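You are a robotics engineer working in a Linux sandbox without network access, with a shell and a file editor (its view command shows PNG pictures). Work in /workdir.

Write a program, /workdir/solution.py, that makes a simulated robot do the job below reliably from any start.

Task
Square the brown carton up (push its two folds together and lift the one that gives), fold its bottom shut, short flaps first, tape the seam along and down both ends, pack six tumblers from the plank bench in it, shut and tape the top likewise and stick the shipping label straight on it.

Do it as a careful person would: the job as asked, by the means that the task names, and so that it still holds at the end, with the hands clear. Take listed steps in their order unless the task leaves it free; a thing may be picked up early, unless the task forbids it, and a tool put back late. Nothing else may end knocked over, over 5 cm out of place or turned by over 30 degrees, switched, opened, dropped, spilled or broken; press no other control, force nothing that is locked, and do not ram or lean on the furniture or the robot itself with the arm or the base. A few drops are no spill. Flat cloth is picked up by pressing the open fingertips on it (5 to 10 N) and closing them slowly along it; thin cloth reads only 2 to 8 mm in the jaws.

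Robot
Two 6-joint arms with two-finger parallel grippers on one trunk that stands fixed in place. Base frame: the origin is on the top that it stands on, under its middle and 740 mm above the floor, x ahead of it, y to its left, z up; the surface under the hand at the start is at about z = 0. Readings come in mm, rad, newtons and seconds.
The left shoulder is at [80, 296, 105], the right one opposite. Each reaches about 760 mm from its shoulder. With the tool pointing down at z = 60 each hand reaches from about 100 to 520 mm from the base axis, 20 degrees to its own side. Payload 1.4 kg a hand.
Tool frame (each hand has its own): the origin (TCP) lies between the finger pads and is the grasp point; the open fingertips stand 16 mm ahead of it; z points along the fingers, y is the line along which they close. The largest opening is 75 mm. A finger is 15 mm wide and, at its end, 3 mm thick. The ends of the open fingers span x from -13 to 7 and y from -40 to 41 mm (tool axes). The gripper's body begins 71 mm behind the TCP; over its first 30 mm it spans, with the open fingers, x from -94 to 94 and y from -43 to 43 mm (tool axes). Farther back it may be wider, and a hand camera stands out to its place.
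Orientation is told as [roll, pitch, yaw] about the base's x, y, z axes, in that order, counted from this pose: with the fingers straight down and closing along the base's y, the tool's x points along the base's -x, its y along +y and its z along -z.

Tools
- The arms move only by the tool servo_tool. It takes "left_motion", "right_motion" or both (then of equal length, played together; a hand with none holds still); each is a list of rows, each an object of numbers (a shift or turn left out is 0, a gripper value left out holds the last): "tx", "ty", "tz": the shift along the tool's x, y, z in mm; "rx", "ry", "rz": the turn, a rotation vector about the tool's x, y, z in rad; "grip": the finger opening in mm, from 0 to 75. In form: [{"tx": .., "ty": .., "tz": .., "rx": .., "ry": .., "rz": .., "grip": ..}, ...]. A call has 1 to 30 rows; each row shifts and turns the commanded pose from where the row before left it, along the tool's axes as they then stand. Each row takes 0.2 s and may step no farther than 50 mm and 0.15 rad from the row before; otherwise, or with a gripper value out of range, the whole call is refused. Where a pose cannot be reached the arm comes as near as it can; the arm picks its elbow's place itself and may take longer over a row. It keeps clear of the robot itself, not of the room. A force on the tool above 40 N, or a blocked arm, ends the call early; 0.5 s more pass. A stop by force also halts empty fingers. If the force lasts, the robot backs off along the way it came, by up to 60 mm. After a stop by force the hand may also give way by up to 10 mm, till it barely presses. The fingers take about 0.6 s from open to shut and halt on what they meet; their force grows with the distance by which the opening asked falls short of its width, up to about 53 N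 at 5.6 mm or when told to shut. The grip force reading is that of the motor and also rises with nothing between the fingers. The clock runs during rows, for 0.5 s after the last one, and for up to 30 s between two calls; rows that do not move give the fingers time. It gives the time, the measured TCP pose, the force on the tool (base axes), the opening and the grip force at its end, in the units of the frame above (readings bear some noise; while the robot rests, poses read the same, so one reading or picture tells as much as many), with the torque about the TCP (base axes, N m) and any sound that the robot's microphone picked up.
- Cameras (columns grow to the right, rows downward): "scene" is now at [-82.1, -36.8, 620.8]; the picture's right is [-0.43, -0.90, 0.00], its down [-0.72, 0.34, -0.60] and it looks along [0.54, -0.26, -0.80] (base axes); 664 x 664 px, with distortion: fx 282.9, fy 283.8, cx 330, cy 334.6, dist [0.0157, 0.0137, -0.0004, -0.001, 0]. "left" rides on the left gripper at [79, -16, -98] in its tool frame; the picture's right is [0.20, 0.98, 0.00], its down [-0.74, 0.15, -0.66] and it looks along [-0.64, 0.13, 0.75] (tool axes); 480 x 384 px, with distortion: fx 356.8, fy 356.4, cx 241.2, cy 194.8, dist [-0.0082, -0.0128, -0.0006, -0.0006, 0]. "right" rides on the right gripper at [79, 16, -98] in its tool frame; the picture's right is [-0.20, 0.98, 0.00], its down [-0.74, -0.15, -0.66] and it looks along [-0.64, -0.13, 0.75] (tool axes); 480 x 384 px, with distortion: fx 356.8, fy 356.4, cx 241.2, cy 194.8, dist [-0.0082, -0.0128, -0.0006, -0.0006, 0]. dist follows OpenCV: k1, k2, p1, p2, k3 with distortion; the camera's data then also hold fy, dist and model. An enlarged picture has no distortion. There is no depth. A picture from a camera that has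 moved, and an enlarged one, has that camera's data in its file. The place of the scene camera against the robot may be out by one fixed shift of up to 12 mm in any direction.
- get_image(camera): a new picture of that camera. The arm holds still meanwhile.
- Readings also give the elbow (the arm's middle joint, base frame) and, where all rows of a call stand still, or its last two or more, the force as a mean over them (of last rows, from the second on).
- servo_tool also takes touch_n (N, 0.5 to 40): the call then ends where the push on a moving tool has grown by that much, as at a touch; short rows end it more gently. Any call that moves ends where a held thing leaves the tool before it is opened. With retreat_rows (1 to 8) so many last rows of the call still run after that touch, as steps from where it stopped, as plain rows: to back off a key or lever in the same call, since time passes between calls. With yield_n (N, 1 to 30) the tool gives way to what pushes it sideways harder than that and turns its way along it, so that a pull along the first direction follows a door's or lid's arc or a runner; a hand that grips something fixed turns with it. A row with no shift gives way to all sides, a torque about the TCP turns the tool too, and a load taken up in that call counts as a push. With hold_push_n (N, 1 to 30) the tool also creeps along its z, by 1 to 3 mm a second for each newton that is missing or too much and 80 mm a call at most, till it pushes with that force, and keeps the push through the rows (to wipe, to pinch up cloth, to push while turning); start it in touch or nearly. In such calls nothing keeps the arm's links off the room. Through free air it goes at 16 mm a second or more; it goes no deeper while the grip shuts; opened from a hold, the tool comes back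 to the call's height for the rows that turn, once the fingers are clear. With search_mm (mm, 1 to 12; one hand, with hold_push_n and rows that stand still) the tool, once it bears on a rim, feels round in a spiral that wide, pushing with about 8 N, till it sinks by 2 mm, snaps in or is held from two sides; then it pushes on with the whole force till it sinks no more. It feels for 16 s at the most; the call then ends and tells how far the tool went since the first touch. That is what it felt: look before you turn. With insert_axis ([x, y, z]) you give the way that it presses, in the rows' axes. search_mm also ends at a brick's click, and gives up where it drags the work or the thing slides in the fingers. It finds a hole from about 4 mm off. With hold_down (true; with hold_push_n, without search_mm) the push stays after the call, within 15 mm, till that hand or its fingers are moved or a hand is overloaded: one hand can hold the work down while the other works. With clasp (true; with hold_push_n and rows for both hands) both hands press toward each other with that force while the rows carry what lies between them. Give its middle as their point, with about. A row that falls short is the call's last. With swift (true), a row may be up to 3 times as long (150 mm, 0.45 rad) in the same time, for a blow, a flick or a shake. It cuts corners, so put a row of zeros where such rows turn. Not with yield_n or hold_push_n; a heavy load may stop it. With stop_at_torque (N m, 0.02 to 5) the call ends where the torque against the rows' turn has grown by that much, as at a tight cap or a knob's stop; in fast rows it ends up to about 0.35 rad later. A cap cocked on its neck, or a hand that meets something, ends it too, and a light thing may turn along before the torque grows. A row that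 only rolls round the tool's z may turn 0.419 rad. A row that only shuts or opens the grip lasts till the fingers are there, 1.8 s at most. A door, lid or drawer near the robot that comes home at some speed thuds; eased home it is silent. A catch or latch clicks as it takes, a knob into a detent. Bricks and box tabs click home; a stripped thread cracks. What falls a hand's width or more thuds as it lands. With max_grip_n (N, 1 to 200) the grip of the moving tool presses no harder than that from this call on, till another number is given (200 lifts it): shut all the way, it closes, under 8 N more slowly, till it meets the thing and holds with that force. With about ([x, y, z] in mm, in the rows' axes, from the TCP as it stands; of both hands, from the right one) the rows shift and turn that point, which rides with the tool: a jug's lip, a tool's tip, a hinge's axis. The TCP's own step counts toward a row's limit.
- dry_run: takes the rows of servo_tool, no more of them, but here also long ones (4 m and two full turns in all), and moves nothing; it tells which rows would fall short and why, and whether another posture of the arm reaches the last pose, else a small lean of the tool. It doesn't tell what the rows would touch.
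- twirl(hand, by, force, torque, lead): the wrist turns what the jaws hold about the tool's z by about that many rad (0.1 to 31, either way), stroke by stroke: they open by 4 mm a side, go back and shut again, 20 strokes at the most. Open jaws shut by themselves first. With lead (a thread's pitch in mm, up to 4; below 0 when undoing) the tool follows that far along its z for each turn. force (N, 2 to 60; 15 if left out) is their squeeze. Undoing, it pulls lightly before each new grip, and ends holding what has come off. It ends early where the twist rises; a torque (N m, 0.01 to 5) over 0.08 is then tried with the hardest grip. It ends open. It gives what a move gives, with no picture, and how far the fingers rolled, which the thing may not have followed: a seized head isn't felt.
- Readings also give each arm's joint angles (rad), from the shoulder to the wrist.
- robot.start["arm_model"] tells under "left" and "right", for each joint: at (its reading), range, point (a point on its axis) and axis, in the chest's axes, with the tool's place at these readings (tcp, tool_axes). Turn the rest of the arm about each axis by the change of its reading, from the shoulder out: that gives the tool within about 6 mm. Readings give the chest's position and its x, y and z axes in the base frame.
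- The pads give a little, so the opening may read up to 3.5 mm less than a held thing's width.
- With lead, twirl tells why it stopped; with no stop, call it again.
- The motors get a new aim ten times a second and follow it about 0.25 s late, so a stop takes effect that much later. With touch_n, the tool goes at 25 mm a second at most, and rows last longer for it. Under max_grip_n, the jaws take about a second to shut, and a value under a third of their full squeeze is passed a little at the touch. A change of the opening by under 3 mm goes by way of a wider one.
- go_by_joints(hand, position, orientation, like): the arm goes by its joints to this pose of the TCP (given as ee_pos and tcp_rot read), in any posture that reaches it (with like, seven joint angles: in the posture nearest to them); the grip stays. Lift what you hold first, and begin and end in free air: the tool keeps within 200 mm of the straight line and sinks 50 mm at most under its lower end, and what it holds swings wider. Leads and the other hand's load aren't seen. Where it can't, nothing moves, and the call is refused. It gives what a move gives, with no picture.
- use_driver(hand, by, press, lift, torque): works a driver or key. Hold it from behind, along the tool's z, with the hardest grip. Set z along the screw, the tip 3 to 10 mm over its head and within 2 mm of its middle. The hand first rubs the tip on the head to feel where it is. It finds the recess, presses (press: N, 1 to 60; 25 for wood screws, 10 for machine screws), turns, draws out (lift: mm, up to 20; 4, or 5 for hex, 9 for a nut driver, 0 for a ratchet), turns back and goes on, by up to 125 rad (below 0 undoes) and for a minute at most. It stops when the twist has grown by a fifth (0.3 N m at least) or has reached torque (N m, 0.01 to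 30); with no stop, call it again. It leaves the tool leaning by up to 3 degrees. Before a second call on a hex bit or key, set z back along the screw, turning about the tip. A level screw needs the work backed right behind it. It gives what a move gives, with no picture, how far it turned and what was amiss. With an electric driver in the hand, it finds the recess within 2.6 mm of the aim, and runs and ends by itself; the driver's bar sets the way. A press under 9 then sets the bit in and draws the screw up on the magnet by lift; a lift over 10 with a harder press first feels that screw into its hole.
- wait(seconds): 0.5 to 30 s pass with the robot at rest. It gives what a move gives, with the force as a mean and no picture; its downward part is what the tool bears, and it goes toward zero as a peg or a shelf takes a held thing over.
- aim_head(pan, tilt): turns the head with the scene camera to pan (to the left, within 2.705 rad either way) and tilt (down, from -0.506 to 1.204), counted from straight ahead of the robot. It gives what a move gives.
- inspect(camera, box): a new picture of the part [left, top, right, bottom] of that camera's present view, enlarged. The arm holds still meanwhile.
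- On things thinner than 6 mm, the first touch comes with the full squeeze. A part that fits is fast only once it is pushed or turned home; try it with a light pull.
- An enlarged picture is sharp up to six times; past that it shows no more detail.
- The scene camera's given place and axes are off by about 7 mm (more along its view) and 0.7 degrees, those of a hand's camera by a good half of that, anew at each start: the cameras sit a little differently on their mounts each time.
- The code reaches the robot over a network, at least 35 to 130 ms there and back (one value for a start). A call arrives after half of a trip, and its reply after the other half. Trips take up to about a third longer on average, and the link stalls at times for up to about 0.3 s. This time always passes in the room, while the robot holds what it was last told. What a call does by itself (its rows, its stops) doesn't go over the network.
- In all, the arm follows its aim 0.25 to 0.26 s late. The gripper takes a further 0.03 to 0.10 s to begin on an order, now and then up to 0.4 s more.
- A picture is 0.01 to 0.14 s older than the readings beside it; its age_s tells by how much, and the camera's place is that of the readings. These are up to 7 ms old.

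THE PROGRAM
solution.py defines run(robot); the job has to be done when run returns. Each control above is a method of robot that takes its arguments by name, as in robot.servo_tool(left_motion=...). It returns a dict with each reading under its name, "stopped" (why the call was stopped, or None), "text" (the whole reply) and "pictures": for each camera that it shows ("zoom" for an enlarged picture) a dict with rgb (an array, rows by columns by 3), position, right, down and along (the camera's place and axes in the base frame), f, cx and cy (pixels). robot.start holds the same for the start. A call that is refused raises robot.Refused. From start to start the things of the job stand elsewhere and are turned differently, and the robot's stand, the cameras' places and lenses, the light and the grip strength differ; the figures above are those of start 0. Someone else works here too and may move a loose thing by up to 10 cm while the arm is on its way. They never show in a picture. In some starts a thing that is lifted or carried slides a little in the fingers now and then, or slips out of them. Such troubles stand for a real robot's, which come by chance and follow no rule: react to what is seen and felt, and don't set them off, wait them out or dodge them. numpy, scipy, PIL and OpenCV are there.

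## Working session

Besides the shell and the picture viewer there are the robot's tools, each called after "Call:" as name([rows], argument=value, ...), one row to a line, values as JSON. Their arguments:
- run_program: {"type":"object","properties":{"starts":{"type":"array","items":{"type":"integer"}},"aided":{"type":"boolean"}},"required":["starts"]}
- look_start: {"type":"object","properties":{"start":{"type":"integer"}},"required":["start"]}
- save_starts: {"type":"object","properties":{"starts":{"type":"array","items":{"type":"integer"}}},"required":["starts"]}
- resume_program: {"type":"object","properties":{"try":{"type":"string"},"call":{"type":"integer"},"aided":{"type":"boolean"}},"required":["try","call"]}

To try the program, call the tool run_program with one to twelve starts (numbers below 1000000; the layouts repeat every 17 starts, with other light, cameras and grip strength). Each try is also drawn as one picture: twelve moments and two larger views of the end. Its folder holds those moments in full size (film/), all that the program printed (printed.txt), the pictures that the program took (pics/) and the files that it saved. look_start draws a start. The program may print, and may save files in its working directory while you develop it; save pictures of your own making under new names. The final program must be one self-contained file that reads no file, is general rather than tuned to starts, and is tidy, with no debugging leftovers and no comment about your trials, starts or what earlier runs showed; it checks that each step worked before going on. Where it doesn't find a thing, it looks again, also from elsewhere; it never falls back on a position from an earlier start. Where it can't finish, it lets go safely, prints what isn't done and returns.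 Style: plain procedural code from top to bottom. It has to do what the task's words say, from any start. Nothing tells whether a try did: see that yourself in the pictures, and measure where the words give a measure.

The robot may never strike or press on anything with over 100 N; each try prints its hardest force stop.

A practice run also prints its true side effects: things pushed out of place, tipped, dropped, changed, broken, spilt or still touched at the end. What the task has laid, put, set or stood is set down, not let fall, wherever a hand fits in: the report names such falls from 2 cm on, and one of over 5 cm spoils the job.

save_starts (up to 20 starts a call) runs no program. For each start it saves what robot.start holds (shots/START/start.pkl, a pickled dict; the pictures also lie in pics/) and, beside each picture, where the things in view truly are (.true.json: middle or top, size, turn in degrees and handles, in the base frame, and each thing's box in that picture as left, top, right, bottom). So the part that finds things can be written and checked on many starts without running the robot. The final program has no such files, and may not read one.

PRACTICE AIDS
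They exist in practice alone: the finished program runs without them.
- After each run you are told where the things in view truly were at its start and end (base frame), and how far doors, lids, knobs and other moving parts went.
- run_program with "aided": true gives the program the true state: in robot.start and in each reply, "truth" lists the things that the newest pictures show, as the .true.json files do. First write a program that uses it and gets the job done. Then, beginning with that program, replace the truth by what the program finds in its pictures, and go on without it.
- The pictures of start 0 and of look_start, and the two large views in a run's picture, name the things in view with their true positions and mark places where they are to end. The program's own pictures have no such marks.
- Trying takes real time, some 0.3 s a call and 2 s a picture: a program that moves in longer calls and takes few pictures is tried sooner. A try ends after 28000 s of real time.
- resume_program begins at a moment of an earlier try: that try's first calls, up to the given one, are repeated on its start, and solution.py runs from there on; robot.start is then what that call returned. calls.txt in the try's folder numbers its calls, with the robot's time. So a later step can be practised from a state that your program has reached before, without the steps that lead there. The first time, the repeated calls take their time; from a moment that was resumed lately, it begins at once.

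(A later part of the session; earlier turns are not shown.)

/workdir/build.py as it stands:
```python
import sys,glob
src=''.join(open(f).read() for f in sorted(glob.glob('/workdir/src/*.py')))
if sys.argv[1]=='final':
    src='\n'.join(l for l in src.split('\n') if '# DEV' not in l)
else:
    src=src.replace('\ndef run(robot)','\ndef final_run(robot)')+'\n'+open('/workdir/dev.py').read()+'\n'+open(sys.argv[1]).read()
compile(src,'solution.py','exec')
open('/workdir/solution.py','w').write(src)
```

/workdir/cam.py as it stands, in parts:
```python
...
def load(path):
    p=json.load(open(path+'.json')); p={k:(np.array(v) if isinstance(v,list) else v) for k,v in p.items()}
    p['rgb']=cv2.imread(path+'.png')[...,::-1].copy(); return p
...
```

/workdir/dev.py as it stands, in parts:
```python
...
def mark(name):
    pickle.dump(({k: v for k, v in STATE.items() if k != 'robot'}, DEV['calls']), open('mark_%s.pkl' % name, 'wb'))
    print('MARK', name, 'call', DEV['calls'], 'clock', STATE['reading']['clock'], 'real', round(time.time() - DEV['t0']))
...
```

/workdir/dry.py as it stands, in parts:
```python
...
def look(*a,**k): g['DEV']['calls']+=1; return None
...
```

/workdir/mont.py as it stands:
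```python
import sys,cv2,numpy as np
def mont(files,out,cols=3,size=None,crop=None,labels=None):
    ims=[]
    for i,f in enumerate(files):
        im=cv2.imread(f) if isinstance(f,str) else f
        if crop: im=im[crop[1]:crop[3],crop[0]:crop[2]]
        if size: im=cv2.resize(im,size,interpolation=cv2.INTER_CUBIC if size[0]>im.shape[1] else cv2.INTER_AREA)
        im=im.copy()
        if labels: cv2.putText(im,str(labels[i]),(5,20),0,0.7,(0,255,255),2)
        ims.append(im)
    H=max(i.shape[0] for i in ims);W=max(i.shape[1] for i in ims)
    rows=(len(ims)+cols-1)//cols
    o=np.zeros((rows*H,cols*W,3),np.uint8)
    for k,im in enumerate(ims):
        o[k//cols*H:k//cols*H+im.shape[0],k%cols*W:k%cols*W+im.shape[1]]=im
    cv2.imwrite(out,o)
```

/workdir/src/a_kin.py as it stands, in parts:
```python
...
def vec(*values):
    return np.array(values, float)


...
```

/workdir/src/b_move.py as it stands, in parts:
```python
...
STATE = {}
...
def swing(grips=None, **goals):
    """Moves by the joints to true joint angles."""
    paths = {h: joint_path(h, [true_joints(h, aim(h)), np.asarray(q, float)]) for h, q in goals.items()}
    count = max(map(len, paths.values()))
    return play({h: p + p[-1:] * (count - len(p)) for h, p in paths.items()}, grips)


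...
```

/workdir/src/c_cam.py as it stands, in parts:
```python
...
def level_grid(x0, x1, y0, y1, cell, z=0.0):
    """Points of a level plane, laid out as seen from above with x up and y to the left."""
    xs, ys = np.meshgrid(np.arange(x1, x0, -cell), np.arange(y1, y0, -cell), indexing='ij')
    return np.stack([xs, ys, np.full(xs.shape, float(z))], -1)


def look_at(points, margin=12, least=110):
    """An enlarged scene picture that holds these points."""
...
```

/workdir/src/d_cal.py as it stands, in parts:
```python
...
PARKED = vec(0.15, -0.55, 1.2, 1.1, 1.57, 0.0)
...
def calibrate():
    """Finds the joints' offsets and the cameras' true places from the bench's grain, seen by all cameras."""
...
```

View /workdir/v/a.png

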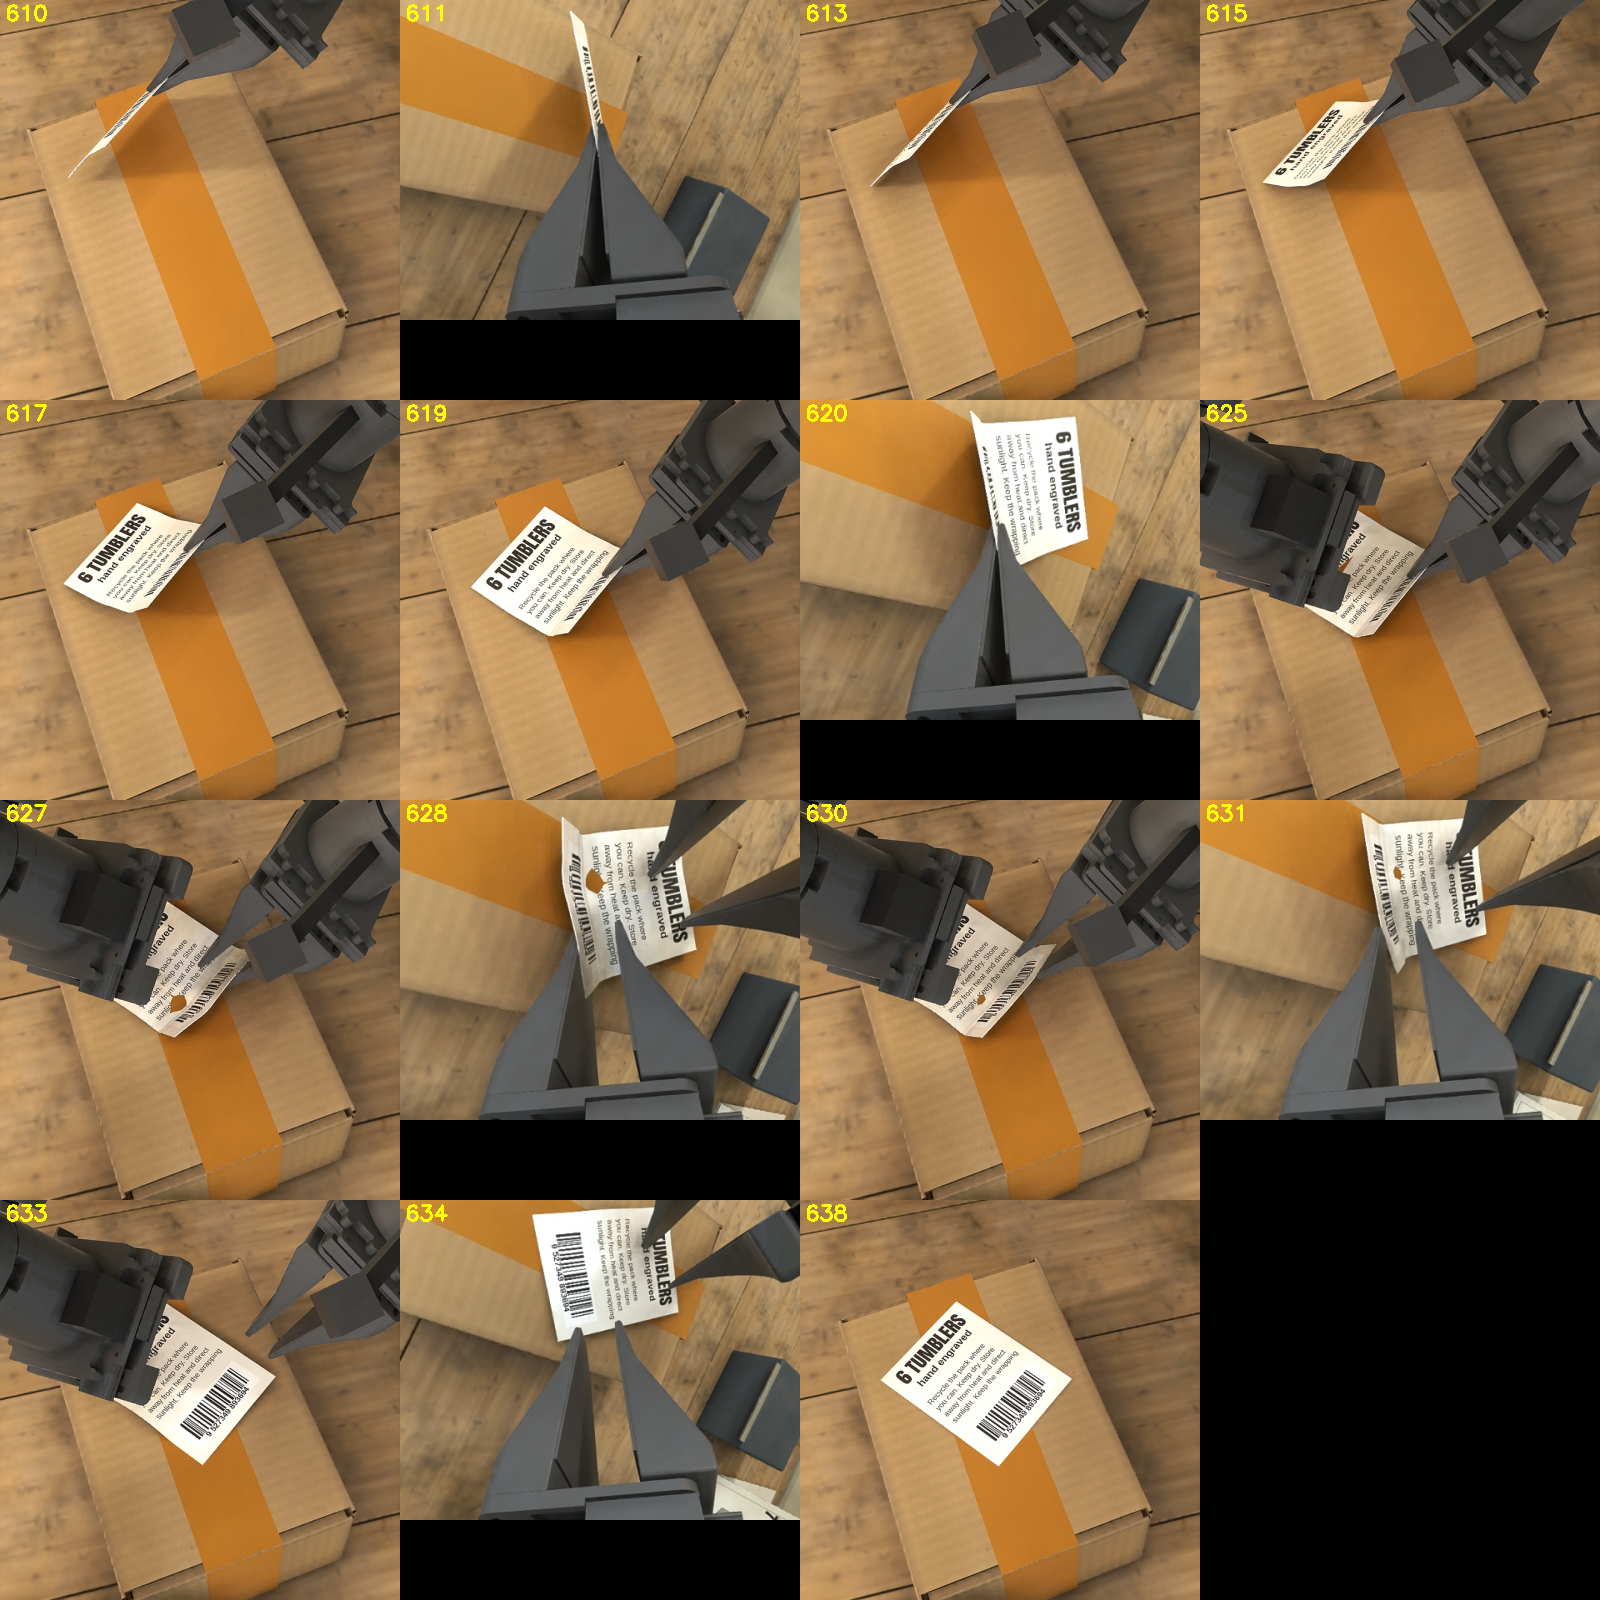

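```bash
cd /workdir
python3 - <<'E'
import cv2,numpy as np,glob
ims=[cv2.imread(glob.glob(f'/workdir/shots/{n}/pics/*scene.png')[0]) for n in (0,7,4,6,1,10)]
cv2.imwrite('/workdir/v/a.png',np.vstack([np.hstack(ims[:3]),np.hstack(ims[3:])]))
E
python3 - <<'E'
from devlib import *
for n in range(17):
    s=pickle.load(open(f'shots/{n}/start.pkl','rb'))
    print(n,s['head pan, tilt'],np.round(s['left_ee_pos']),np.round(s['right_ee_pos']),np.round(s['pictures']['scene']['position']), round(s['pictures']['scene']['f']))
E
```

```text
0 [-0.442, 0.927] [387. 221. 134.] [ 397. -297.  122.] [-82. -37. 621.] 283
1 [0.122, 1.047] [397. 297. 117.] [ 397. -297.  122.] [-84.   9. 611.] 260
2 [-0.033, 1.084] [398. 298. 107.] [ 396. -297.  122.] [-86.  -2. 608.] 263
3 [-0.532, 1.049] [387. 221. 126.] [ 398. -296.  122.] [-94. -39. 611.] 283
4 [-0.635, 0.995] [386. 221. 138.] [ 398. -296.  122.] [-95. -48. 615.] 240
5 [-0.492, 0.859] [387. 221. 125.] [ 397. -296.  122.] [-80. -43. 627.] 258
6 [-0.466, 1.14] [384. 222. 142.] [ 397. -297.  122.] [-99. -31. 604.] 303
7 [-0.695, 0.845] [387. 221. 126.] [ 190. -628.  121.] [-90. -59. 628.] 258
8 [-0.606, 0.998] [388. 217. 120.] [ 397. -297.  122.] [-94. -46. 615.] 259
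9 [0.148, 1.084] [393. 297. 119.] [ 398. -296.  122.] [-87.  11. 608.] 323
10 [-0.195, 1.117] [397. 296. 117.] [ 398. -296.  122.] [-91. -14. 606.] 299
11 [-0.651, 0.857] [389. 220. 116.] [ 396. -297.  122.] [-88. -55. 627.] 321
12 [-0.752, 0.976] [387. 221. 134.] [ 188. -629.  122.] [-100.  -56.  617.] 277
13 [-0.483, 0.845] [388. 220. 116.] [ 397. -297.  122.] [-79. -43. 628.] 254
14 [-0.593, 0.82] [388. 221. 117.] [ 398. -297.  122.] [-83. -52. 630.] 314
15 [-0.737, 0.929] [387. 221. 125.] [ 393. -297.  125.] [-96. -58. 621.] 290
16 [-0.518, 0.951] [387. 221. 130.] [ 397. -296.  122.] [-87. -42. 619.] 342
```

View /workdir/v/a.png

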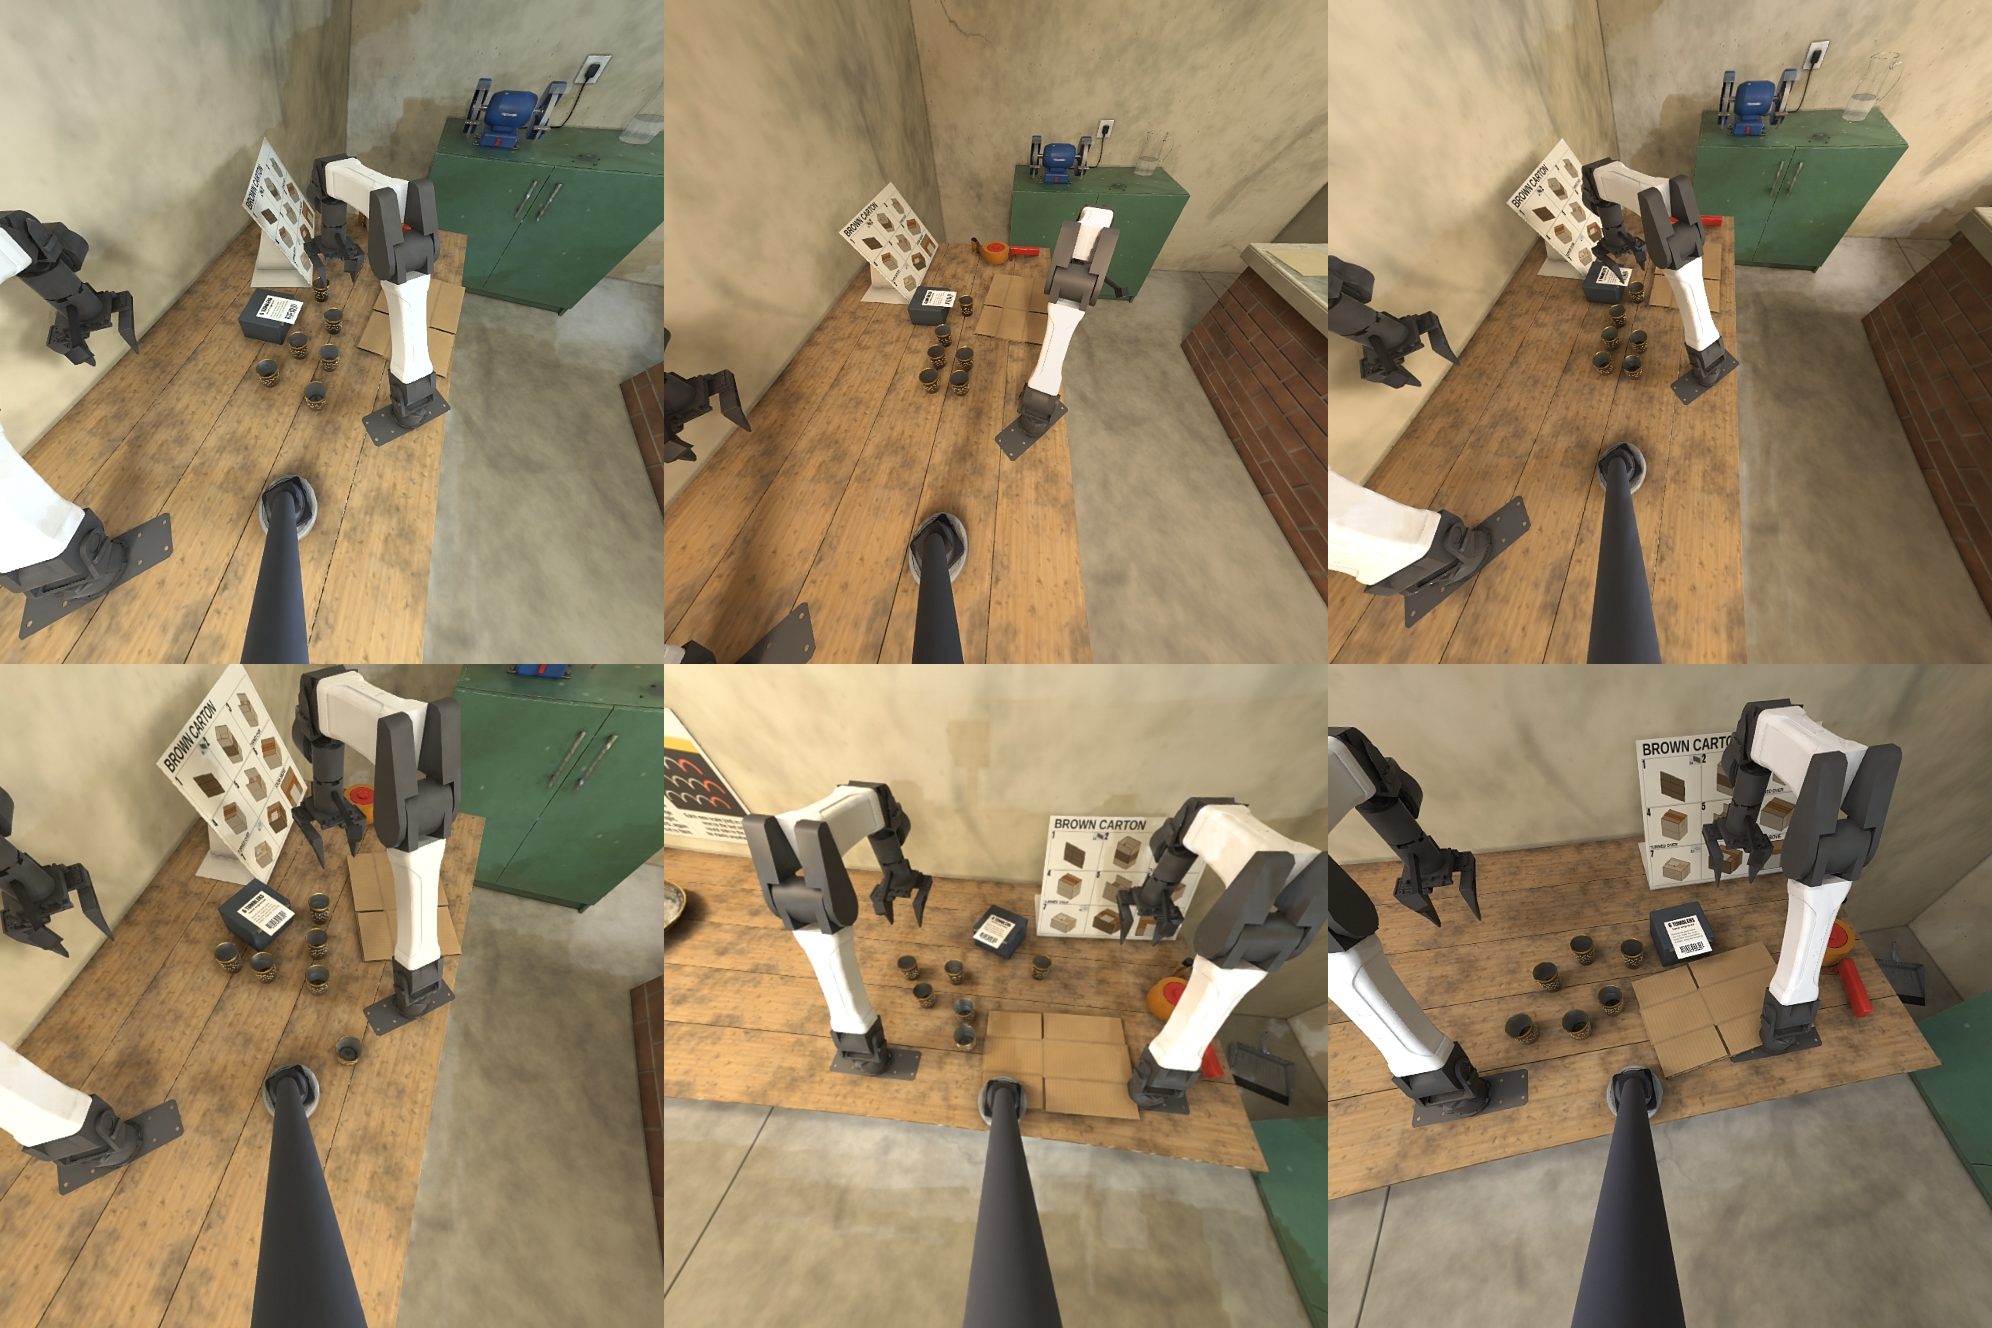

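```bash
cd /workdir; cat > e.py <<'E'
AWAY=vec(-1.8,0.4,1.2,1.2,1.57,0)
def around(t,r,z):
    p=vec(*(t.get('centre') or t.get('top') or t.get('middle'))[:2],0)
    return [p+(a*r,b*r,c) for a in (1,-1) for b in (1,-1) for c in (0,z)]
def experiment():
    calibrate(); mark('cal')
    known={}
    for q in (AWAY,PARKED):
        swing(right=q); look('scene')
        known.update({t['name']:t for t in STATE['truth']})
        for name,r,z in (('brown carton',215,10),('red tape gun',150,58),('label feeder',75,75)):
            if name in known: look_at(around(known[name],r,z))
        look_at(level_grid(250,800,-800,-250,20))
E
python3 build.py e.py
```

```text
(no output)
```

Call:
run_program(starts=[0,1,3,4,6,7,9,10,12,14,16,2], aided=true)

```text
start 0: the program ran to its end; ended at 111 s after 57 calls; force stops 0; side effects: none; picture: runs/059_start0/film.png
truly, at the start (base frame, mm): tumbler middle [315.0, -142.0, 29.0], turned -34.0 degrees; brown carton inside top [215.0, -459.0, 74.0], turned -48.0 degrees; tumbler middle [351.0, -256.0, 29.0], turned -64.0 degrees; tumbler middle [171.0, -127.0, 29.0], turned -77.0 degrees; tumbler middle [250.0, -197.0, 29.0], turned -54.0 degrees; tumbler middle [475.0, -276.0, 29.0], turned -133.0 degrees; tumbler middle [272.0, -50.0, 29.0], turned -69.0 degrees; shipping label middle [414.0, -134.0, 75.0], turned -40.0 degrees; brown carton front top flap middle [306.0, -379.0, 2.0], turned to 0.0 degrees (shut 90.0, open 0.0); brown carton left top flap middle [283.0, -359.0, 8.0], turned to 0.0 degrees (shut 90.0, open 0.0); label feeder middle [436.0, -109.0, 38.0], turned -40.0 degrees; brown carton back top flap middle [399.0, -483.0, 11.0], turned to 0.0 degrees (shut 90.0, open 0.0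); brown carton left wall middle [225.0, -410.0, 8.0], turned to 2.0 degrees (shut 90.0, open 0.0); brown carton back wall middle [338.0, -537.0, 11.0], turned to 178.0 degrees (shut 90.0, open 0.0); brown carton left bottom flap middle [167.0, -462.0, 8.0], turned to 0.0 degrees (shut 90.0, open 0.0); brown carton front bottom flap middle [184.0, -487.0, 2.0], turned to 0.0 degrees (shut 90.0, open 0.0)
truly, at the end (base frame, mm): brown carton middle [245.0, -433.0, 2.0], turned -48.0 degrees; tumbler middle [315.0, -142.0, 29.0], turned -34.0 degrees; brown carton inside top [215.0, -459.0, 74.0], turned -48.0 degrees; tumbler middle [351.0, -256.0, 29.0], turned -64.0 degrees; tumbler middle [171.0, -127.0, 29.0], turned -77.0 degrees; tumbler middle [250.0, -197.0, 29.0], turned -54.0 degrees; tumbler middle [475.0, -276.0, 29.0], turned -133.0 degrees; tumbler middle [272.0, -50.0, 29.0], turned -69.0 degrees; shipping label middle [414.0, -134.0, 75.0], turned -40.0 degrees
truly, parts that move: brown carton front top flap turns from 90 (shut) to 0 (open) degrees: 0 at the start, 0 to 0 on the way, 0 at the end; brown carton left top flap turns from 90 (shut) to 0 (open) degrees: 0 at the start, 0 to 0 on the way, 0 at the end; brown carton back top flap turns from 90 (shut) to 0 (open) degrees: 0 at the start, 0 to 0 on the way, 0 at the end; brown carton left wall turns from 90 (shut) to 0 (open) degrees: 2 at the start, 2 to 2 on the way, 2 at the end; brown carton back wall turns from 90 (shut) to 0 (open) degrees: 178 at the start, 178 to 178 on the way, 178 at the end; brown carton left bottom flap turns from 90 (shut) to 0 (open) degrees: 0 at the start, 0 to 0 on the way, 0 at the end; brown carton front bottom flap turns from 90 (shut) to 0 (open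) degrees: 0 at the start, 0 to 0 on the way, 0 at the end; brown carton back bottom flap turns from 90 (shut) to 0 (open) degrees: 0 at the start, 0 to 0 on the way, 0 at the end
calibration 20 0.5322991321951991 [ 0.4  0.3  0.2  0.2 -0.1 -0.2  0.4 -1.2 -0.7  0.5 -1.   0.  -0.2  0.4 -1.1 -1.3 -0.9 -2.7 -0.7 -0.4  0.3  0.2 -0.4  0.4 -0.1 -1.1 -0.5  0.6 -0.3  1.3  0.1  1.  -2.1  0.3 -0.2 -0.  -0.   0.6 -0. ]
calibration 20 0.5503558072686071 [ 0.5  0.4  0.2  0.2 -0.2 -0.2  0.3 -1.2 -0.7  0.5 -0.8  0.  -0.3  0.4 -1.1 -1.3 -0.9 -2.7 -0.6 -0.5  0.2  0.2 -0.3  0.3 -0.1 -0.9 -0.5  0.6 -0.3  1.3  0.1  1.  -2.   0.3 -0.3 -0.  -0.   0.6 -0. ]
MARK cal call 49 clock 70.5 real 324
MARK end call 57 clock 110.9 real 364

start 1: the program ran to its end; ended at 109 s after 59 calls; force stops 0; side effects: none; picture: runs/059_start1/film.png
truly, at the start (base frame, mm): tumbler middle [195.0, 112.0, 29.0], turned -94.0 degrees; brown carton inside top [70.0, -47.0, 74.0], turned -88.0 degrees; tumbler middle [309.0, 158.0, 29.0], turned -108.0 degrees; tumbler middle [353.0, -70.0, 29.0], turned 85.0 degrees; tumbler middle [124.0, 98.0, 29.0], turned -89.0 degrees; tumbler middle [308.0, 283.0, 29.0], turned -96.0 degrees; tumbler middle [228.0, 220.0, 29.0], turned -58.0 degrees; shipping label middle [432.0, 66.0, 75.0], turned -114.0 degrees; red tape gun middle [258.0, -422.0, 29.0], turned 5.0 degrees; carton leaflet middle [606.0, -262.0, 133.0], turned -86.0 degrees; brown carton back top flap middle [196.0, -183.0, 11.0], turned to 0.0 degrees (shut 90.0, open 0.0); label feeder middle [462.0, 52.0, 38.0], turned -114.0 degrees; brown carton back wall middle [115.0, -186.0, 11.0], turned to 178.0 degrees (shut 90.0, open 0.0); brown carton front top flap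 middle [191.0, -43.0, 2.0], turned to 0.0 degrees (shut 90.0, open 0.0); brown carton left top flap middle [186.0, -13.0, 8.0], turned to 0.0 degrees (shut 90.0, open 0.0); brown carton back bottom flap middle [33.0, -189.0, 11.0], turned to 0.0 degrees (shut 90.0, open 0.0)
truly, at the end (base frame, mm): brown carton middle [109.0, -46.0, 2.0], turned -88.0 degrees; tumbler middle [195.0, 112.0, 29.0], turned -94.0 degrees; brown carton inside top [70.0, -47.0, 74.0], turned -88.0 degrees; tumbler middle [309.0, 158.0, 29.0], turned -108.0 degrees; tumbler middle [353.0, -70.0, 29.0], turned 85.0 degrees; tumbler middle [124.0, 98.0, 29.0], turned -89.0 degrees; tumbler middle [308.0, 283.0, 29.0], turned -96.0 degrees; tumbler middle [228.0, 220.0, 29.0], turned -58.0 degrees; shipping label middle [432.0, 66.0, 75.0], turned -114.0 degrees
truly, parts that move: brown carton back top flap turns from 90 (shut) to 0 (open) degrees: 0 at the start, 0 to 0 on the way, 0 at the end; brown carton back wall turns from 90 (shut) to 0 (open) degrees: 178 at the start, 178 to 178 on the way, 178 at the end; brown carton front top flap turns from 90 (shut) to 0 (open) degrees: 0 at the start, 0 to 0 on the way, 0 at the end; brown carton left top flap turns from 90 (shut) to 0 (open) degrees: 0 at the start, 0 to 0 on the way, 0 at the end; brown carton back bottom flap turns from 90 (shut) to 0 (open) degrees: 0 at the start, 0 to 0 on the way, 0 at the end; brown carton left wall turns from 90 (shut) to 0 (open) degrees: 2 at the start, 2 to 2 on the way, 2 at the end; brown carton left bottom flap turns from 90 (shut) to 0 (open) degrees: 0 at the start, 0 to 0 on the way, 0 at the end; brown carton front bottom flap turns from 90 (shut) to 0 (open) degrees: 0 at the start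, 0 to 0 on the way, 0 at the end
calibration 20 0.5235884056703402 [-0.3  0.4  0.6 -0.8  1.2 -0.1  0.3 -1.1 -0.5 -0.7 -0.8  0.3  0.2 -0.9 -1.4  0.4 -0.8 -0.9 -0.5  0.3  0.4 -0.3 -0.5  0.4  0.3 -0.2 -0.2  0.5  0.3 -1.1 -0.5 -1.  -1.7 -0.6 -0.9 -0.8  0.2  0.3  0.1]
calibration 20 0.544631001141578 [-0.2  0.4  0.5 -0.7  1.2 -0.1  0.1 -1.1 -0.5 -0.6 -0.8  0.3  0.1 -0.9 -1.4  0.3 -1.  -0.8 -0.7  0.4  0.5 -0.2 -0.4  0.4  0.3 -0.1 -0.3  0.5  0.3 -1.2 -0.5 -1.2 -1.7 -0.7 -0.8 -0.8  0.3  0.2  0.1]
MARK cal call 49 clock 68.2 real 302
MARK end call 59 clock 108.3 real 348

start 3: the program ran to its end; ended at 108 s after 57 calls; force stops 0; side effects: none; picture: runs/059_start3/film.png
truly, at the start (base frame, mm): brown carton middle [272.0, -392.0, 2.0], turned -45.0 degrees; tumbler middle [346.0, -245.0, 29.0], turned 52.0 degrees; tumbler middle [414.0, -317.0, 29.0], turned -146.0 degrees; tumbler middle [168.0, -18.0, 29.0], turned -45.0 degrees; tumbler middle [226.0, -190.0, 29.0], turned -45.0 degrees; tumbler middle [111.0, -76.0, 29.0], turned -45.0 degrees; tumbler middle [283.0, -133.0, 29.0], turned -45.0 degrees; shipping label middle [398.0, -196.0, 75.0], turned -45.0 degrees; brown carton front top flap middle [330.0, -335.0, 2.0], turned to 0.0 degrees (shut 90.0, open 0.0); brown carton left top flap middle [306.0, -316.0, 8.0], turned to 0.0 degrees (shut 90.0, open 0.0); label feeder middle [421.0, -173.0, 38.0], turned -45.0 degrees; brown carton back top flap middle [429.0, -434.0, 11.0], turned to 0.0 degrees (shut 90.0, open 0.0); brown carton left wall middle [251.0, -371.0, 8.0], turned to 2.0 degrees (shut 90.0, open 0.0); brown carton back wall middle [371.0, -491.0, 11.0], turned to 178.0 degrees (shut 90.0, open 0.0);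 brown carton left bottom flap middle [196.0, -426.0, 8.0], turned to 0.0 degrees (shut 90.0, open 0.0); brown carton front bottom flap middle [215.0, -450.0, 2.0], turned to 0.0 degrees (shut 90.0, open 0.0)
truly, at the end (base frame, mm): brown carton middle [272.0, -392.0, 2.0], turned -45.0 degrees; tumbler middle [346.0, -245.0, 29.0], turned 52.0 degrees; brown carton inside top [244.0, -420.0, 74.0], turned -45.0 degrees; tumbler middle [414.0, -317.0, 29.0], turned -146.0 degrees; tumbler middle [168.0, -18.0, 29.0], turned -45.0 degrees; tumbler middle [226.0, -190.0, 29.0], turned -45.0 degrees; tumbler middle [111.0, -76.0, 29.0], turned -45.0 degrees; tumbler middle [283.0, -133.0, 29.0], turned -45.0 degrees; shipping label middle [398.0, -196.0, 75.0], turned -45.0 degrees
truly, parts that move: brown carton front top flap turns from 90 (shut) to 0 (open) degrees: 0 at the start, 0 to 0 on the way, 0 at the end; brown carton left top flap turns from 90 (shut) to 0 (open) degrees: 0 at the start, 0 to 0 on the way, 0 at the end; brown carton back top flap turns from 90 (shut) to 0 (open) degrees: 0 at the start, 0 to 0 on the way, 0 at the end; brown carton left wall turns from 90 (shut) to 0 (open) degrees: 2 at the start, 2 to 2 on the way, 2 at the end; brown carton back wall turns from 90 (shut) to 0 (open) degrees: 178 at the start, 178 to 178 on the way, 178 at the end; brown carton left bottom flap turns from 90 (shut) to 0 (open) degrees: 0 at the start, 0 to 0 on the way, 0 at the end; brown carton front bottom flap turns from 90 (shut) to 0 (open) degrees: 0 at the start, 0 to 0 on the way, 0 at the end; brown carton back bottom flap turns from 90 (shut) to 0 (open) degrees: 0 at the start, 0 to 0 on the way, 0 at the end
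calibration 20 0.5259037949129699 [-0.1  0.2  0.5 -0.8  0.8 -0.3  0.4 -1.2 -0.2 -0.1 -0.8 -0.1  0.5 -0.1  1.1 -1.2  0.6 -0.6 -0.4  0.5  0.6 -0.3 -0.3  0.5 -0.2 -0.8 -0.1  1.5 -0.5  0.2 -0.4  0.3  0.8 -0.7  0.2  0.4  0.2  0.3  0.5]
calibration 20 0.5465186426290274 [ 0.   0.3  0.4 -0.8  0.7 -0.3  0.3 -1.2 -0.2 -0.1 -0.5 -0.2  0.4 -0.1  1.1 -1.2  0.4 -0.6 -0.5  0.4  0.5 -0.2 -0.3  0.5 -0.2 -0.8 -0.1  1.5 -0.5  0.2 -0.4  0.2  0.8 -0.8  0.2  0.4  0.2  0.3  0.5]
MARK cal call 49 clock 67.6 real 330
MARK end call 57 clock 107.6 real 371

start 4: the program ran to its end; ended at 108 s after 57 calls; force stops 0; side effects: none; picture: runs/059_start4/film.png
truly, at the start (base frame, mm): tumbler middle [239.0, -89.0, 29.0], turned -45.0 degrees; tumbler middle [400.0, -301.0, 29.0], turned 38.0 degrees; tumbler middle [239.0, -204.0, 29.0], turned -45.0 degrees; tumbler middle [354.0, -204.0, 29.0], turned -45.0 degrees; tumbler middle [296.0, -146.0, 29.0], turned -45.0 degrees; tumbler middle [182.0, -146.0, 29.0], turned -45.0 degrees; shipping label middle [469.0, -267.0, 75.0], turned -45.0 degrees; label feeder middle [492.0, -243.0, 38.0], turned -45.0 degrees; brown carton left top flap middle [376.0, -387.0, 8.0], turned to 0.0 degrees (shut 90.0, open 0.0); brown carton front top flap middle [400.0, -406.0, 2.0], turned to 0.0 degrees (shut 90.0, open 0.0); brown carton left wall middle [322.0, -442.0, 8.0], turned to 2.0 degrees (shut 90.0, open 0.0); brown carton back top flap middle [499.0, -505.0, 11.0], turned to 0.0 degrees (shut 90.0, open 0.0); brown carton left bottom flap middle [267.0, -497.0, 8.0], turned to 0.0 degrees (shut 90.0, open 0.0); brown carton front bottom flap middle [285.0, -521.0, 2.0], turned to 0.0 degrees (shut 90.0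, open 0.0); brown carton back wall middle [442.0, -562.0, 11.0], turned to 178.0 degrees (shut 90.0, open 0.0); brown carton back bottom flap middle [384.0, -620.0, 11.0], turned to 0.0 degrees (shut 90.0, open 0.0)
truly, at the end (base frame, mm): brown carton middle [343.0, -463.0, 2.0], turned -45.0 degrees; tumbler middle [239.0, -89.0, 29.0], turned -45.0 degrees; brown carton inside top [315.0, -491.0, 74.0], turned -45.0 degrees; tumbler middle [400.0, -301.0, 29.0], turned 38.0 degrees; tumbler middle [239.0, -204.0, 29.0], turned -45.0 degrees; tumbler middle [354.0, -204.0, 29.0], turned -45.0 degrees; tumbler middle [296.0, -146.0, 29.0], turned -45.0 degrees; tumbler middle [182.0, -146.0, 29.0], turned -45.0 degrees; shipping label middle [469.0, -267.0, 75.0], turned -45.0 degrees
truly, parts that move: brown carton left top flap turns from 90 (shut) to 0 (open) degrees: 0 at the start, 0 to 0 on the way, 0 at the end; brown carton front top flap turns from 90 (shut) to 0 (open) degrees: 0 at the start, 0 to 0 on the way, 0 at the end; brown carton left wall turns from 90 (shut) to 0 (open) degrees: 2 at the start, 2 to 2 on the way, 2 at the end; brown carton back top flap turns from 90 (shut) to 0 (open) degrees: 0 at the start, 0 to 0 on the way, 0 at the end; brown carton left bottom flap turns from 90 (shut) to 0 (open) degrees: 0 at the start, 0 to 0 on the way, 0 at the end; brown carton front bottom flap turns from 90 (shut) to 0 (open) degrees: 0 at the start, 0 to 0 on the way, 0 at the end; brown carton back wall turns from 90 (shut) to 0 (open) degrees: 178 at the start, 178 to 178 on the way, 178 at the end; brown carton back bottom flap turns from 90 (shut) to 0 (open) degrees: 0 at the start, 0 to 0 on the way, 0 at the end
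calibration 20 0.46317134401465054 [-0.5 -0.8  0.1 -0.7 -2.   1.3  0.2 -1.  -0.3 -0.1 -0.6 -0.2 -0.6 -0.6 -0.3 -0.9 -0.8 -0.5 -0.4  0.   0.4 -0.  -0.1  0.5  0.6 -0.6 -0.4  0.9  0.7 -2.1 -0.   0.1 -0.5 -0.4  0.5  0.  -0.5 -0.1  0.2]
calibration 20 0.435999577673594 [-0.5 -0.7  0.1 -0.5 -2.   1.3  0.2 -1.1 -0.2 -0.1 -0.6 -0.2 -0.6 -0.6 -0.3 -0.9 -0.8 -0.4 -0.3 -0.   0.4 -0.  -0.1  0.6  0.6 -0.6 -0.3  0.9  0.7 -2.1  0.   0.  -0.4 -0.4  0.5 -0.  -0.4 -0.1  0.3]
MARK cal call 49 clock 68.0 real 342
MARK end call 57 clock 108.0 real 382

start 6: the program ran to its end; ended at 109 s after 57 calls; force stops 0; side effects: none; picture: runs/059_start6/film.png
truly, at the start (base frame, mm): tumbler middle [261.0, -50.0, 29.0], turned -55.0 degrees; tumbler middle [19.0, -126.0, 29.0], turned -20.0 degrees; tumbler middle [266.0, -179.0, 29.0], turned -23.0 degrees; tumbler middle [318.0, 9.0, 29.0], turned -47.0 degrees; tumbler middle [354.0, -227.0, 29.0], turned 131.0 degrees; tumbler middle [183.0, -140.0, 29.0], turned -26.0 degrees; shipping label middle [364.0, -103.0, 75.0], turned -65.0 degrees; brown carton back top flap middle [403.0, -379.0, 11.0], turned to 0.0 degrees (shut 90.0, open 0.0); brown carton front top flap middle [273.0, -328.0, 2.0], turned to 0.0 degrees (shut 90.0, open 0.0); brown carton left top flap middle [244.0, -320.0, 8.0], turned to 0.0 degrees (shut 90.0, open 0.0); brown carton back wall middle [374.0, -454.0, 11.0], turned to 178.0 degrees (shut 90.0, open 0.0); label feeder middle [394.0, -89.0, 38.0], turned -65.0 degrees; brown carton left wall middle [215.0, -392.0, 8.0], turned to 2.0 degrees (shut 90.0, open 0.0); brown carton back bottom flap middle [344.0, -530.0, 11.0], turned to 0.0 degrees (shut 90.0, open 0.0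); brown carton front bottom flap middle [214.0, -479.0, 2.0], turned to 0.0 degrees (shut 90.0, open 0.0); brown carton left bottom flap middle [187.0, -465.0, 8.0], turned to 0.0 degrees (shut 90.0, open 0.0)
truly, at the end (base frame, mm): brown carton middle [243.0, -403.0, 2.0], turned -21.0 degrees; tumbler middle [261.0, -50.0, 29.0], turned -55.0 degrees; brown carton inside top [229.0, -440.0, 74.0], turned -21.0 degrees; tumbler middle [19.0, -126.0, 29.0], turned -20.0 degrees; tumbler middle [266.0, -179.0, 29.0], turned -23.0 degrees; tumbler middle [318.0, 9.0, 29.0], turned -47.0 degrees; tumbler middle [354.0, -227.0, 29.0], turned 131.0 degrees; tumbler middle [183.0, -140.0, 29.0], turned -26.0 degrees; shipping label middle [364.0, -103.0, 75.0], turned -65.0 degrees
truly, parts that move: brown carton back top flap turns from 90 (shut) to 0 (open) degrees: 0 at the start, 0 to 0 on the way, 0 at the end; brown carton front top flap turns from 90 (shut) to 0 (open) degrees: 0 at the start, 0 to 0 on the way, 0 at the end; brown carton left top flap turns from 90 (shut) to 0 (open) degrees: 0 at the start, 0 to 0 on the way, 0 at the end; brown carton back wall turns from 90 (shut) to 0 (open) degrees: 178 at the start, 178 to 178 on the way, 178 at the end; brown carton left wall turns from 90 (shut) to 0 (open) degrees: 2 at the start, 2 to 2 on the way, 2 at the end; brown carton back bottom flap turns from 90 (shut) to 0 (open) degrees: 0 at the start, 0 to 0 on the way, 0 at the end; brown carton front bottom flap turns from 90 (shut) to 0 (open) degrees: 0 at the start, 0 to 0 on the way, 0 at the end; brown carton left bottom flap turns from 90 (shut) to 0 (open) degrees: 0 at the start, 0 to 0 on the way, 0 at the end
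calibration 20 0.5510676814797638 [-0.2  0.1  0.4 -0.6  0.1 -0.2  0.2 -1.2 -0.9 -0.1 -0.4 -0.5 -0.5 -0.5  0.  -1.2  2.   1.  -0.6 -0.   0.3  0.  -0.6  0.2  0.1 -1.2  0.2  0.4 -0.1 -0.7 -0.2  0.7 -2.   0.5  0.1  0.  -0.2  0.4  0.1]
calibration 20 0.5370089265643121 [-0.3  0.1  0.3 -0.6  0.2 -0.3  0.1 -1.1 -0.8 -0.1 -0.5 -0.6 -0.5 -0.5  0.  -1.1  2.   1.  -0.6 -0.1  0.2  0.  -0.5  0.2  0.1 -1.   0.1  0.4 -0.1 -0.7 -0.2  0.6 -1.9  0.4  0.  -0.  -0.1  0.3  0.1]
MARK cal call 49 clock 68.9 real 320
MARK end call 57 clock 109.0 real 360

start 7: the program ran to its end; ended at 110 s after 57 calls; force stops 0; side effects: none; picture: runs/059_start7/film.png
truly, at the start (base frame, mm): brown carton middle [365.0, -514.0, 2.0], turned -52.0 degrees; tumbler middle [494.0, -409.0, 29.0], turned -95.0 degrees; brown carton inside top [334.0, -538.0, 74.0], turned -52.0 degrees; tumbler middle [310.0, -160.0, 29.0], turned -45.0 degrees; tumbler middle [367.0, -217.0, 29.0], turned -45.0 degrees; tumbler middle [310.0, -274.0, 29.0], turned -45.0 degrees; tumbler middle [424.0, -274.0, 29.0], turned -45.0 degrees; tumbler middle [252.0, -217.0, 29.0], turned -45.0 degrees; shipping label middle [540.0, -337.0, 75.0], turned -45.0 degrees; brown carton left bottom flap middle [285.0, -538.0, 8.0], turned to 0.0 degrees (shut 90.0, open 0.0); brown carton front bottom flap middle [301.0, -564.0, 2.0], turned to 0.0 degrees (shut 90.0, open 0.0); brown carton back bottom flap middle [387.0, -674.0, 11.0], turned to 0.0 degrees (shut 90.0, open 0.0); brown carton left wall middle [346.0, -490.0, 8.0], turned to 2.0 degrees (shut 90.0, open 0.0); brown carton right bottom flap middle [409.0, -695.0, 4.0], turned to -0.0 degrees (shut 90.0, open 0.0); brown carton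 back wall middle [451.0, -624.0, 11.0], turned to 178.0 degrees (shut 90.0, open 0.0); brown carton left top flap middle [407.0, -442.0, 8.0], turned to 0.0 degrees (shut 90.0, open 0.0)
truly, at the end (base frame, mm): brown carton middle [365.0, -514.0, 2.0], turned -52.0 degrees; tumbler middle [494.0, -409.0, 29.0], turned -95.0 degrees; brown carton inside top [334.0, -538.0, 74.0], turned -52.0 degrees; tumbler middle [310.0, -160.0, 29.0], turned -45.0 degrees; tumbler middle [367.0, -217.0, 29.0], turned -45.0 degrees; tumbler middle [310.0, -274.0, 29.0], turned -45.0 degrees; tumbler middle [424.0, -274.0, 29.0], turned -45.0 degrees; tumbler middle [252.0, -217.0, 29.0], turned -45.0 degrees; shipping label middle [540.0, -337.0, 75.0], turned -45.0 degrees
truly, parts that move: brown carton left bottom flap turns from 90 (shut) to 0 (open) degrees: 0 at the start, 0 to 0 on the way, 0 at the end; brown carton front bottom flap turns from 90 (shut) to 0 (open) degrees: 0 at the start, 0 to 0 on the way, 0 at the end; brown carton back bottom flap turns from 90 (shut) to 0 (open) degrees: 0 at the start, 0 to 0 on the way, 0 at the end; brown carton left wall turns from 90 (shut) to 0 (open) degrees: 2 at the start, 2 to 2 on the way, 2 at the end; brown carton right bottom flap turns from 90 (shut) to 0 (open) degrees: -0 at the start, -0 to -0 on the way, -0 at the end; brown carton back wall turns from 90 (shut) to 0 (open) degrees: 178 at the start, 178 to 178 on the way, 178 at the end; brown carton left top flap turns from 90 (shut) to 0 (open) degrees: 0 at the start, 0 to 0 on the way, 0 at the end; brown carton front top flap turns from 90 (shut) to 0 (open) degrees: 0 at the start, 0 to 0 on the way, 0 at the end
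calibration 20 0.5018584929836298 [-0.8 -0.  -0.   0.9  0.1 -0.4  0.4 -1.2  0.  -0.  -0.9  0.3  0.1 -0.   0.   1.2 -0.4  0.8  0.8  1.   0.4 -0.1 -0.5  0.5  0.1 -0.9  0.2 -0.2  0.3 -1.1  0.1  0.3 -0.3 -0.6  0.2 -0.1 -0.  -0.   0.4]
calibration 20 0.4849605819778564 [-0.8  0.1 -0.1  1.  -0.  -0.4  0.3 -1.1  0.  -0.  -0.8  0.2  0.1 -0.   0.   1.2 -0.4  0.8  0.8  1.   0.5 -0.  -0.4  0.6  0.1 -0.9  0.1 -0.2  0.3 -1.1  0.   0.3 -0.2 -0.6  0.2 -0.1 -0.  -0.1  0.5]
MARK cal call 49 clock 69.0 real 337
MARK end call 57 clock 109.2 real 379

start 9: the program ran to its end; ended at 110 s after 59 calls; force stops 0; side effects: none; picture: runs/059_start9/film.png
truly, at the start (base frame, mm): tumbler middle [189.0, 83.0, 29.0], turned -100.0 degrees; brown carton inside top [94.0, -78.0, 74.0], turned -91.0 degrees; tumbler middle [343.0, -130.0, 29.0], turned -110.0 degrees; tumbler middle [199.0, 161.0, 29.0], turned -60.0 degrees; tumbler middle [369.0, 267.0, 29.0], turned -89.0 degrees; tumbler middle [278.0, 168.0, 29.0], turned -63.0 degrees; tumbler middle [208.0, 301.0, 29.0], turned -79.0 degrees; shipping label middle [312.0, 22.0, 75.0], turned -81.0 degrees; carton leaflet middle [588.0, -196.0, 133.0], turned -88.0 degrees; brown carton back top flap middle [213.0, -220.0, 11.0], turned to 0.0 degrees (shut 90.0, open 0.0); red tape gun middle [194.0, -430.0, 29.0], turned 0.0 degrees; label feeder middle [344.0, 26.0, 38.0], turned -81.0 degrees; brown carton back wall middle [132.0, -219.0, 11.0], turned to 178.0 degrees (shut 90.0, open 0.0); brown carton front top flap middle [215.0, -80.0, 2.0], turned to 0.0 degrees (shut 90.0, open 0.0); brown carton left top flap middle [212.0, -50.0, 8.0], turned to 0.0 degrees (shut 90.0, open 0.0); brown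 carton back bottom flap middle [51.0, -218.0, 11.0], turned to 0.0 degrees (shut 90.0, open 0.0)
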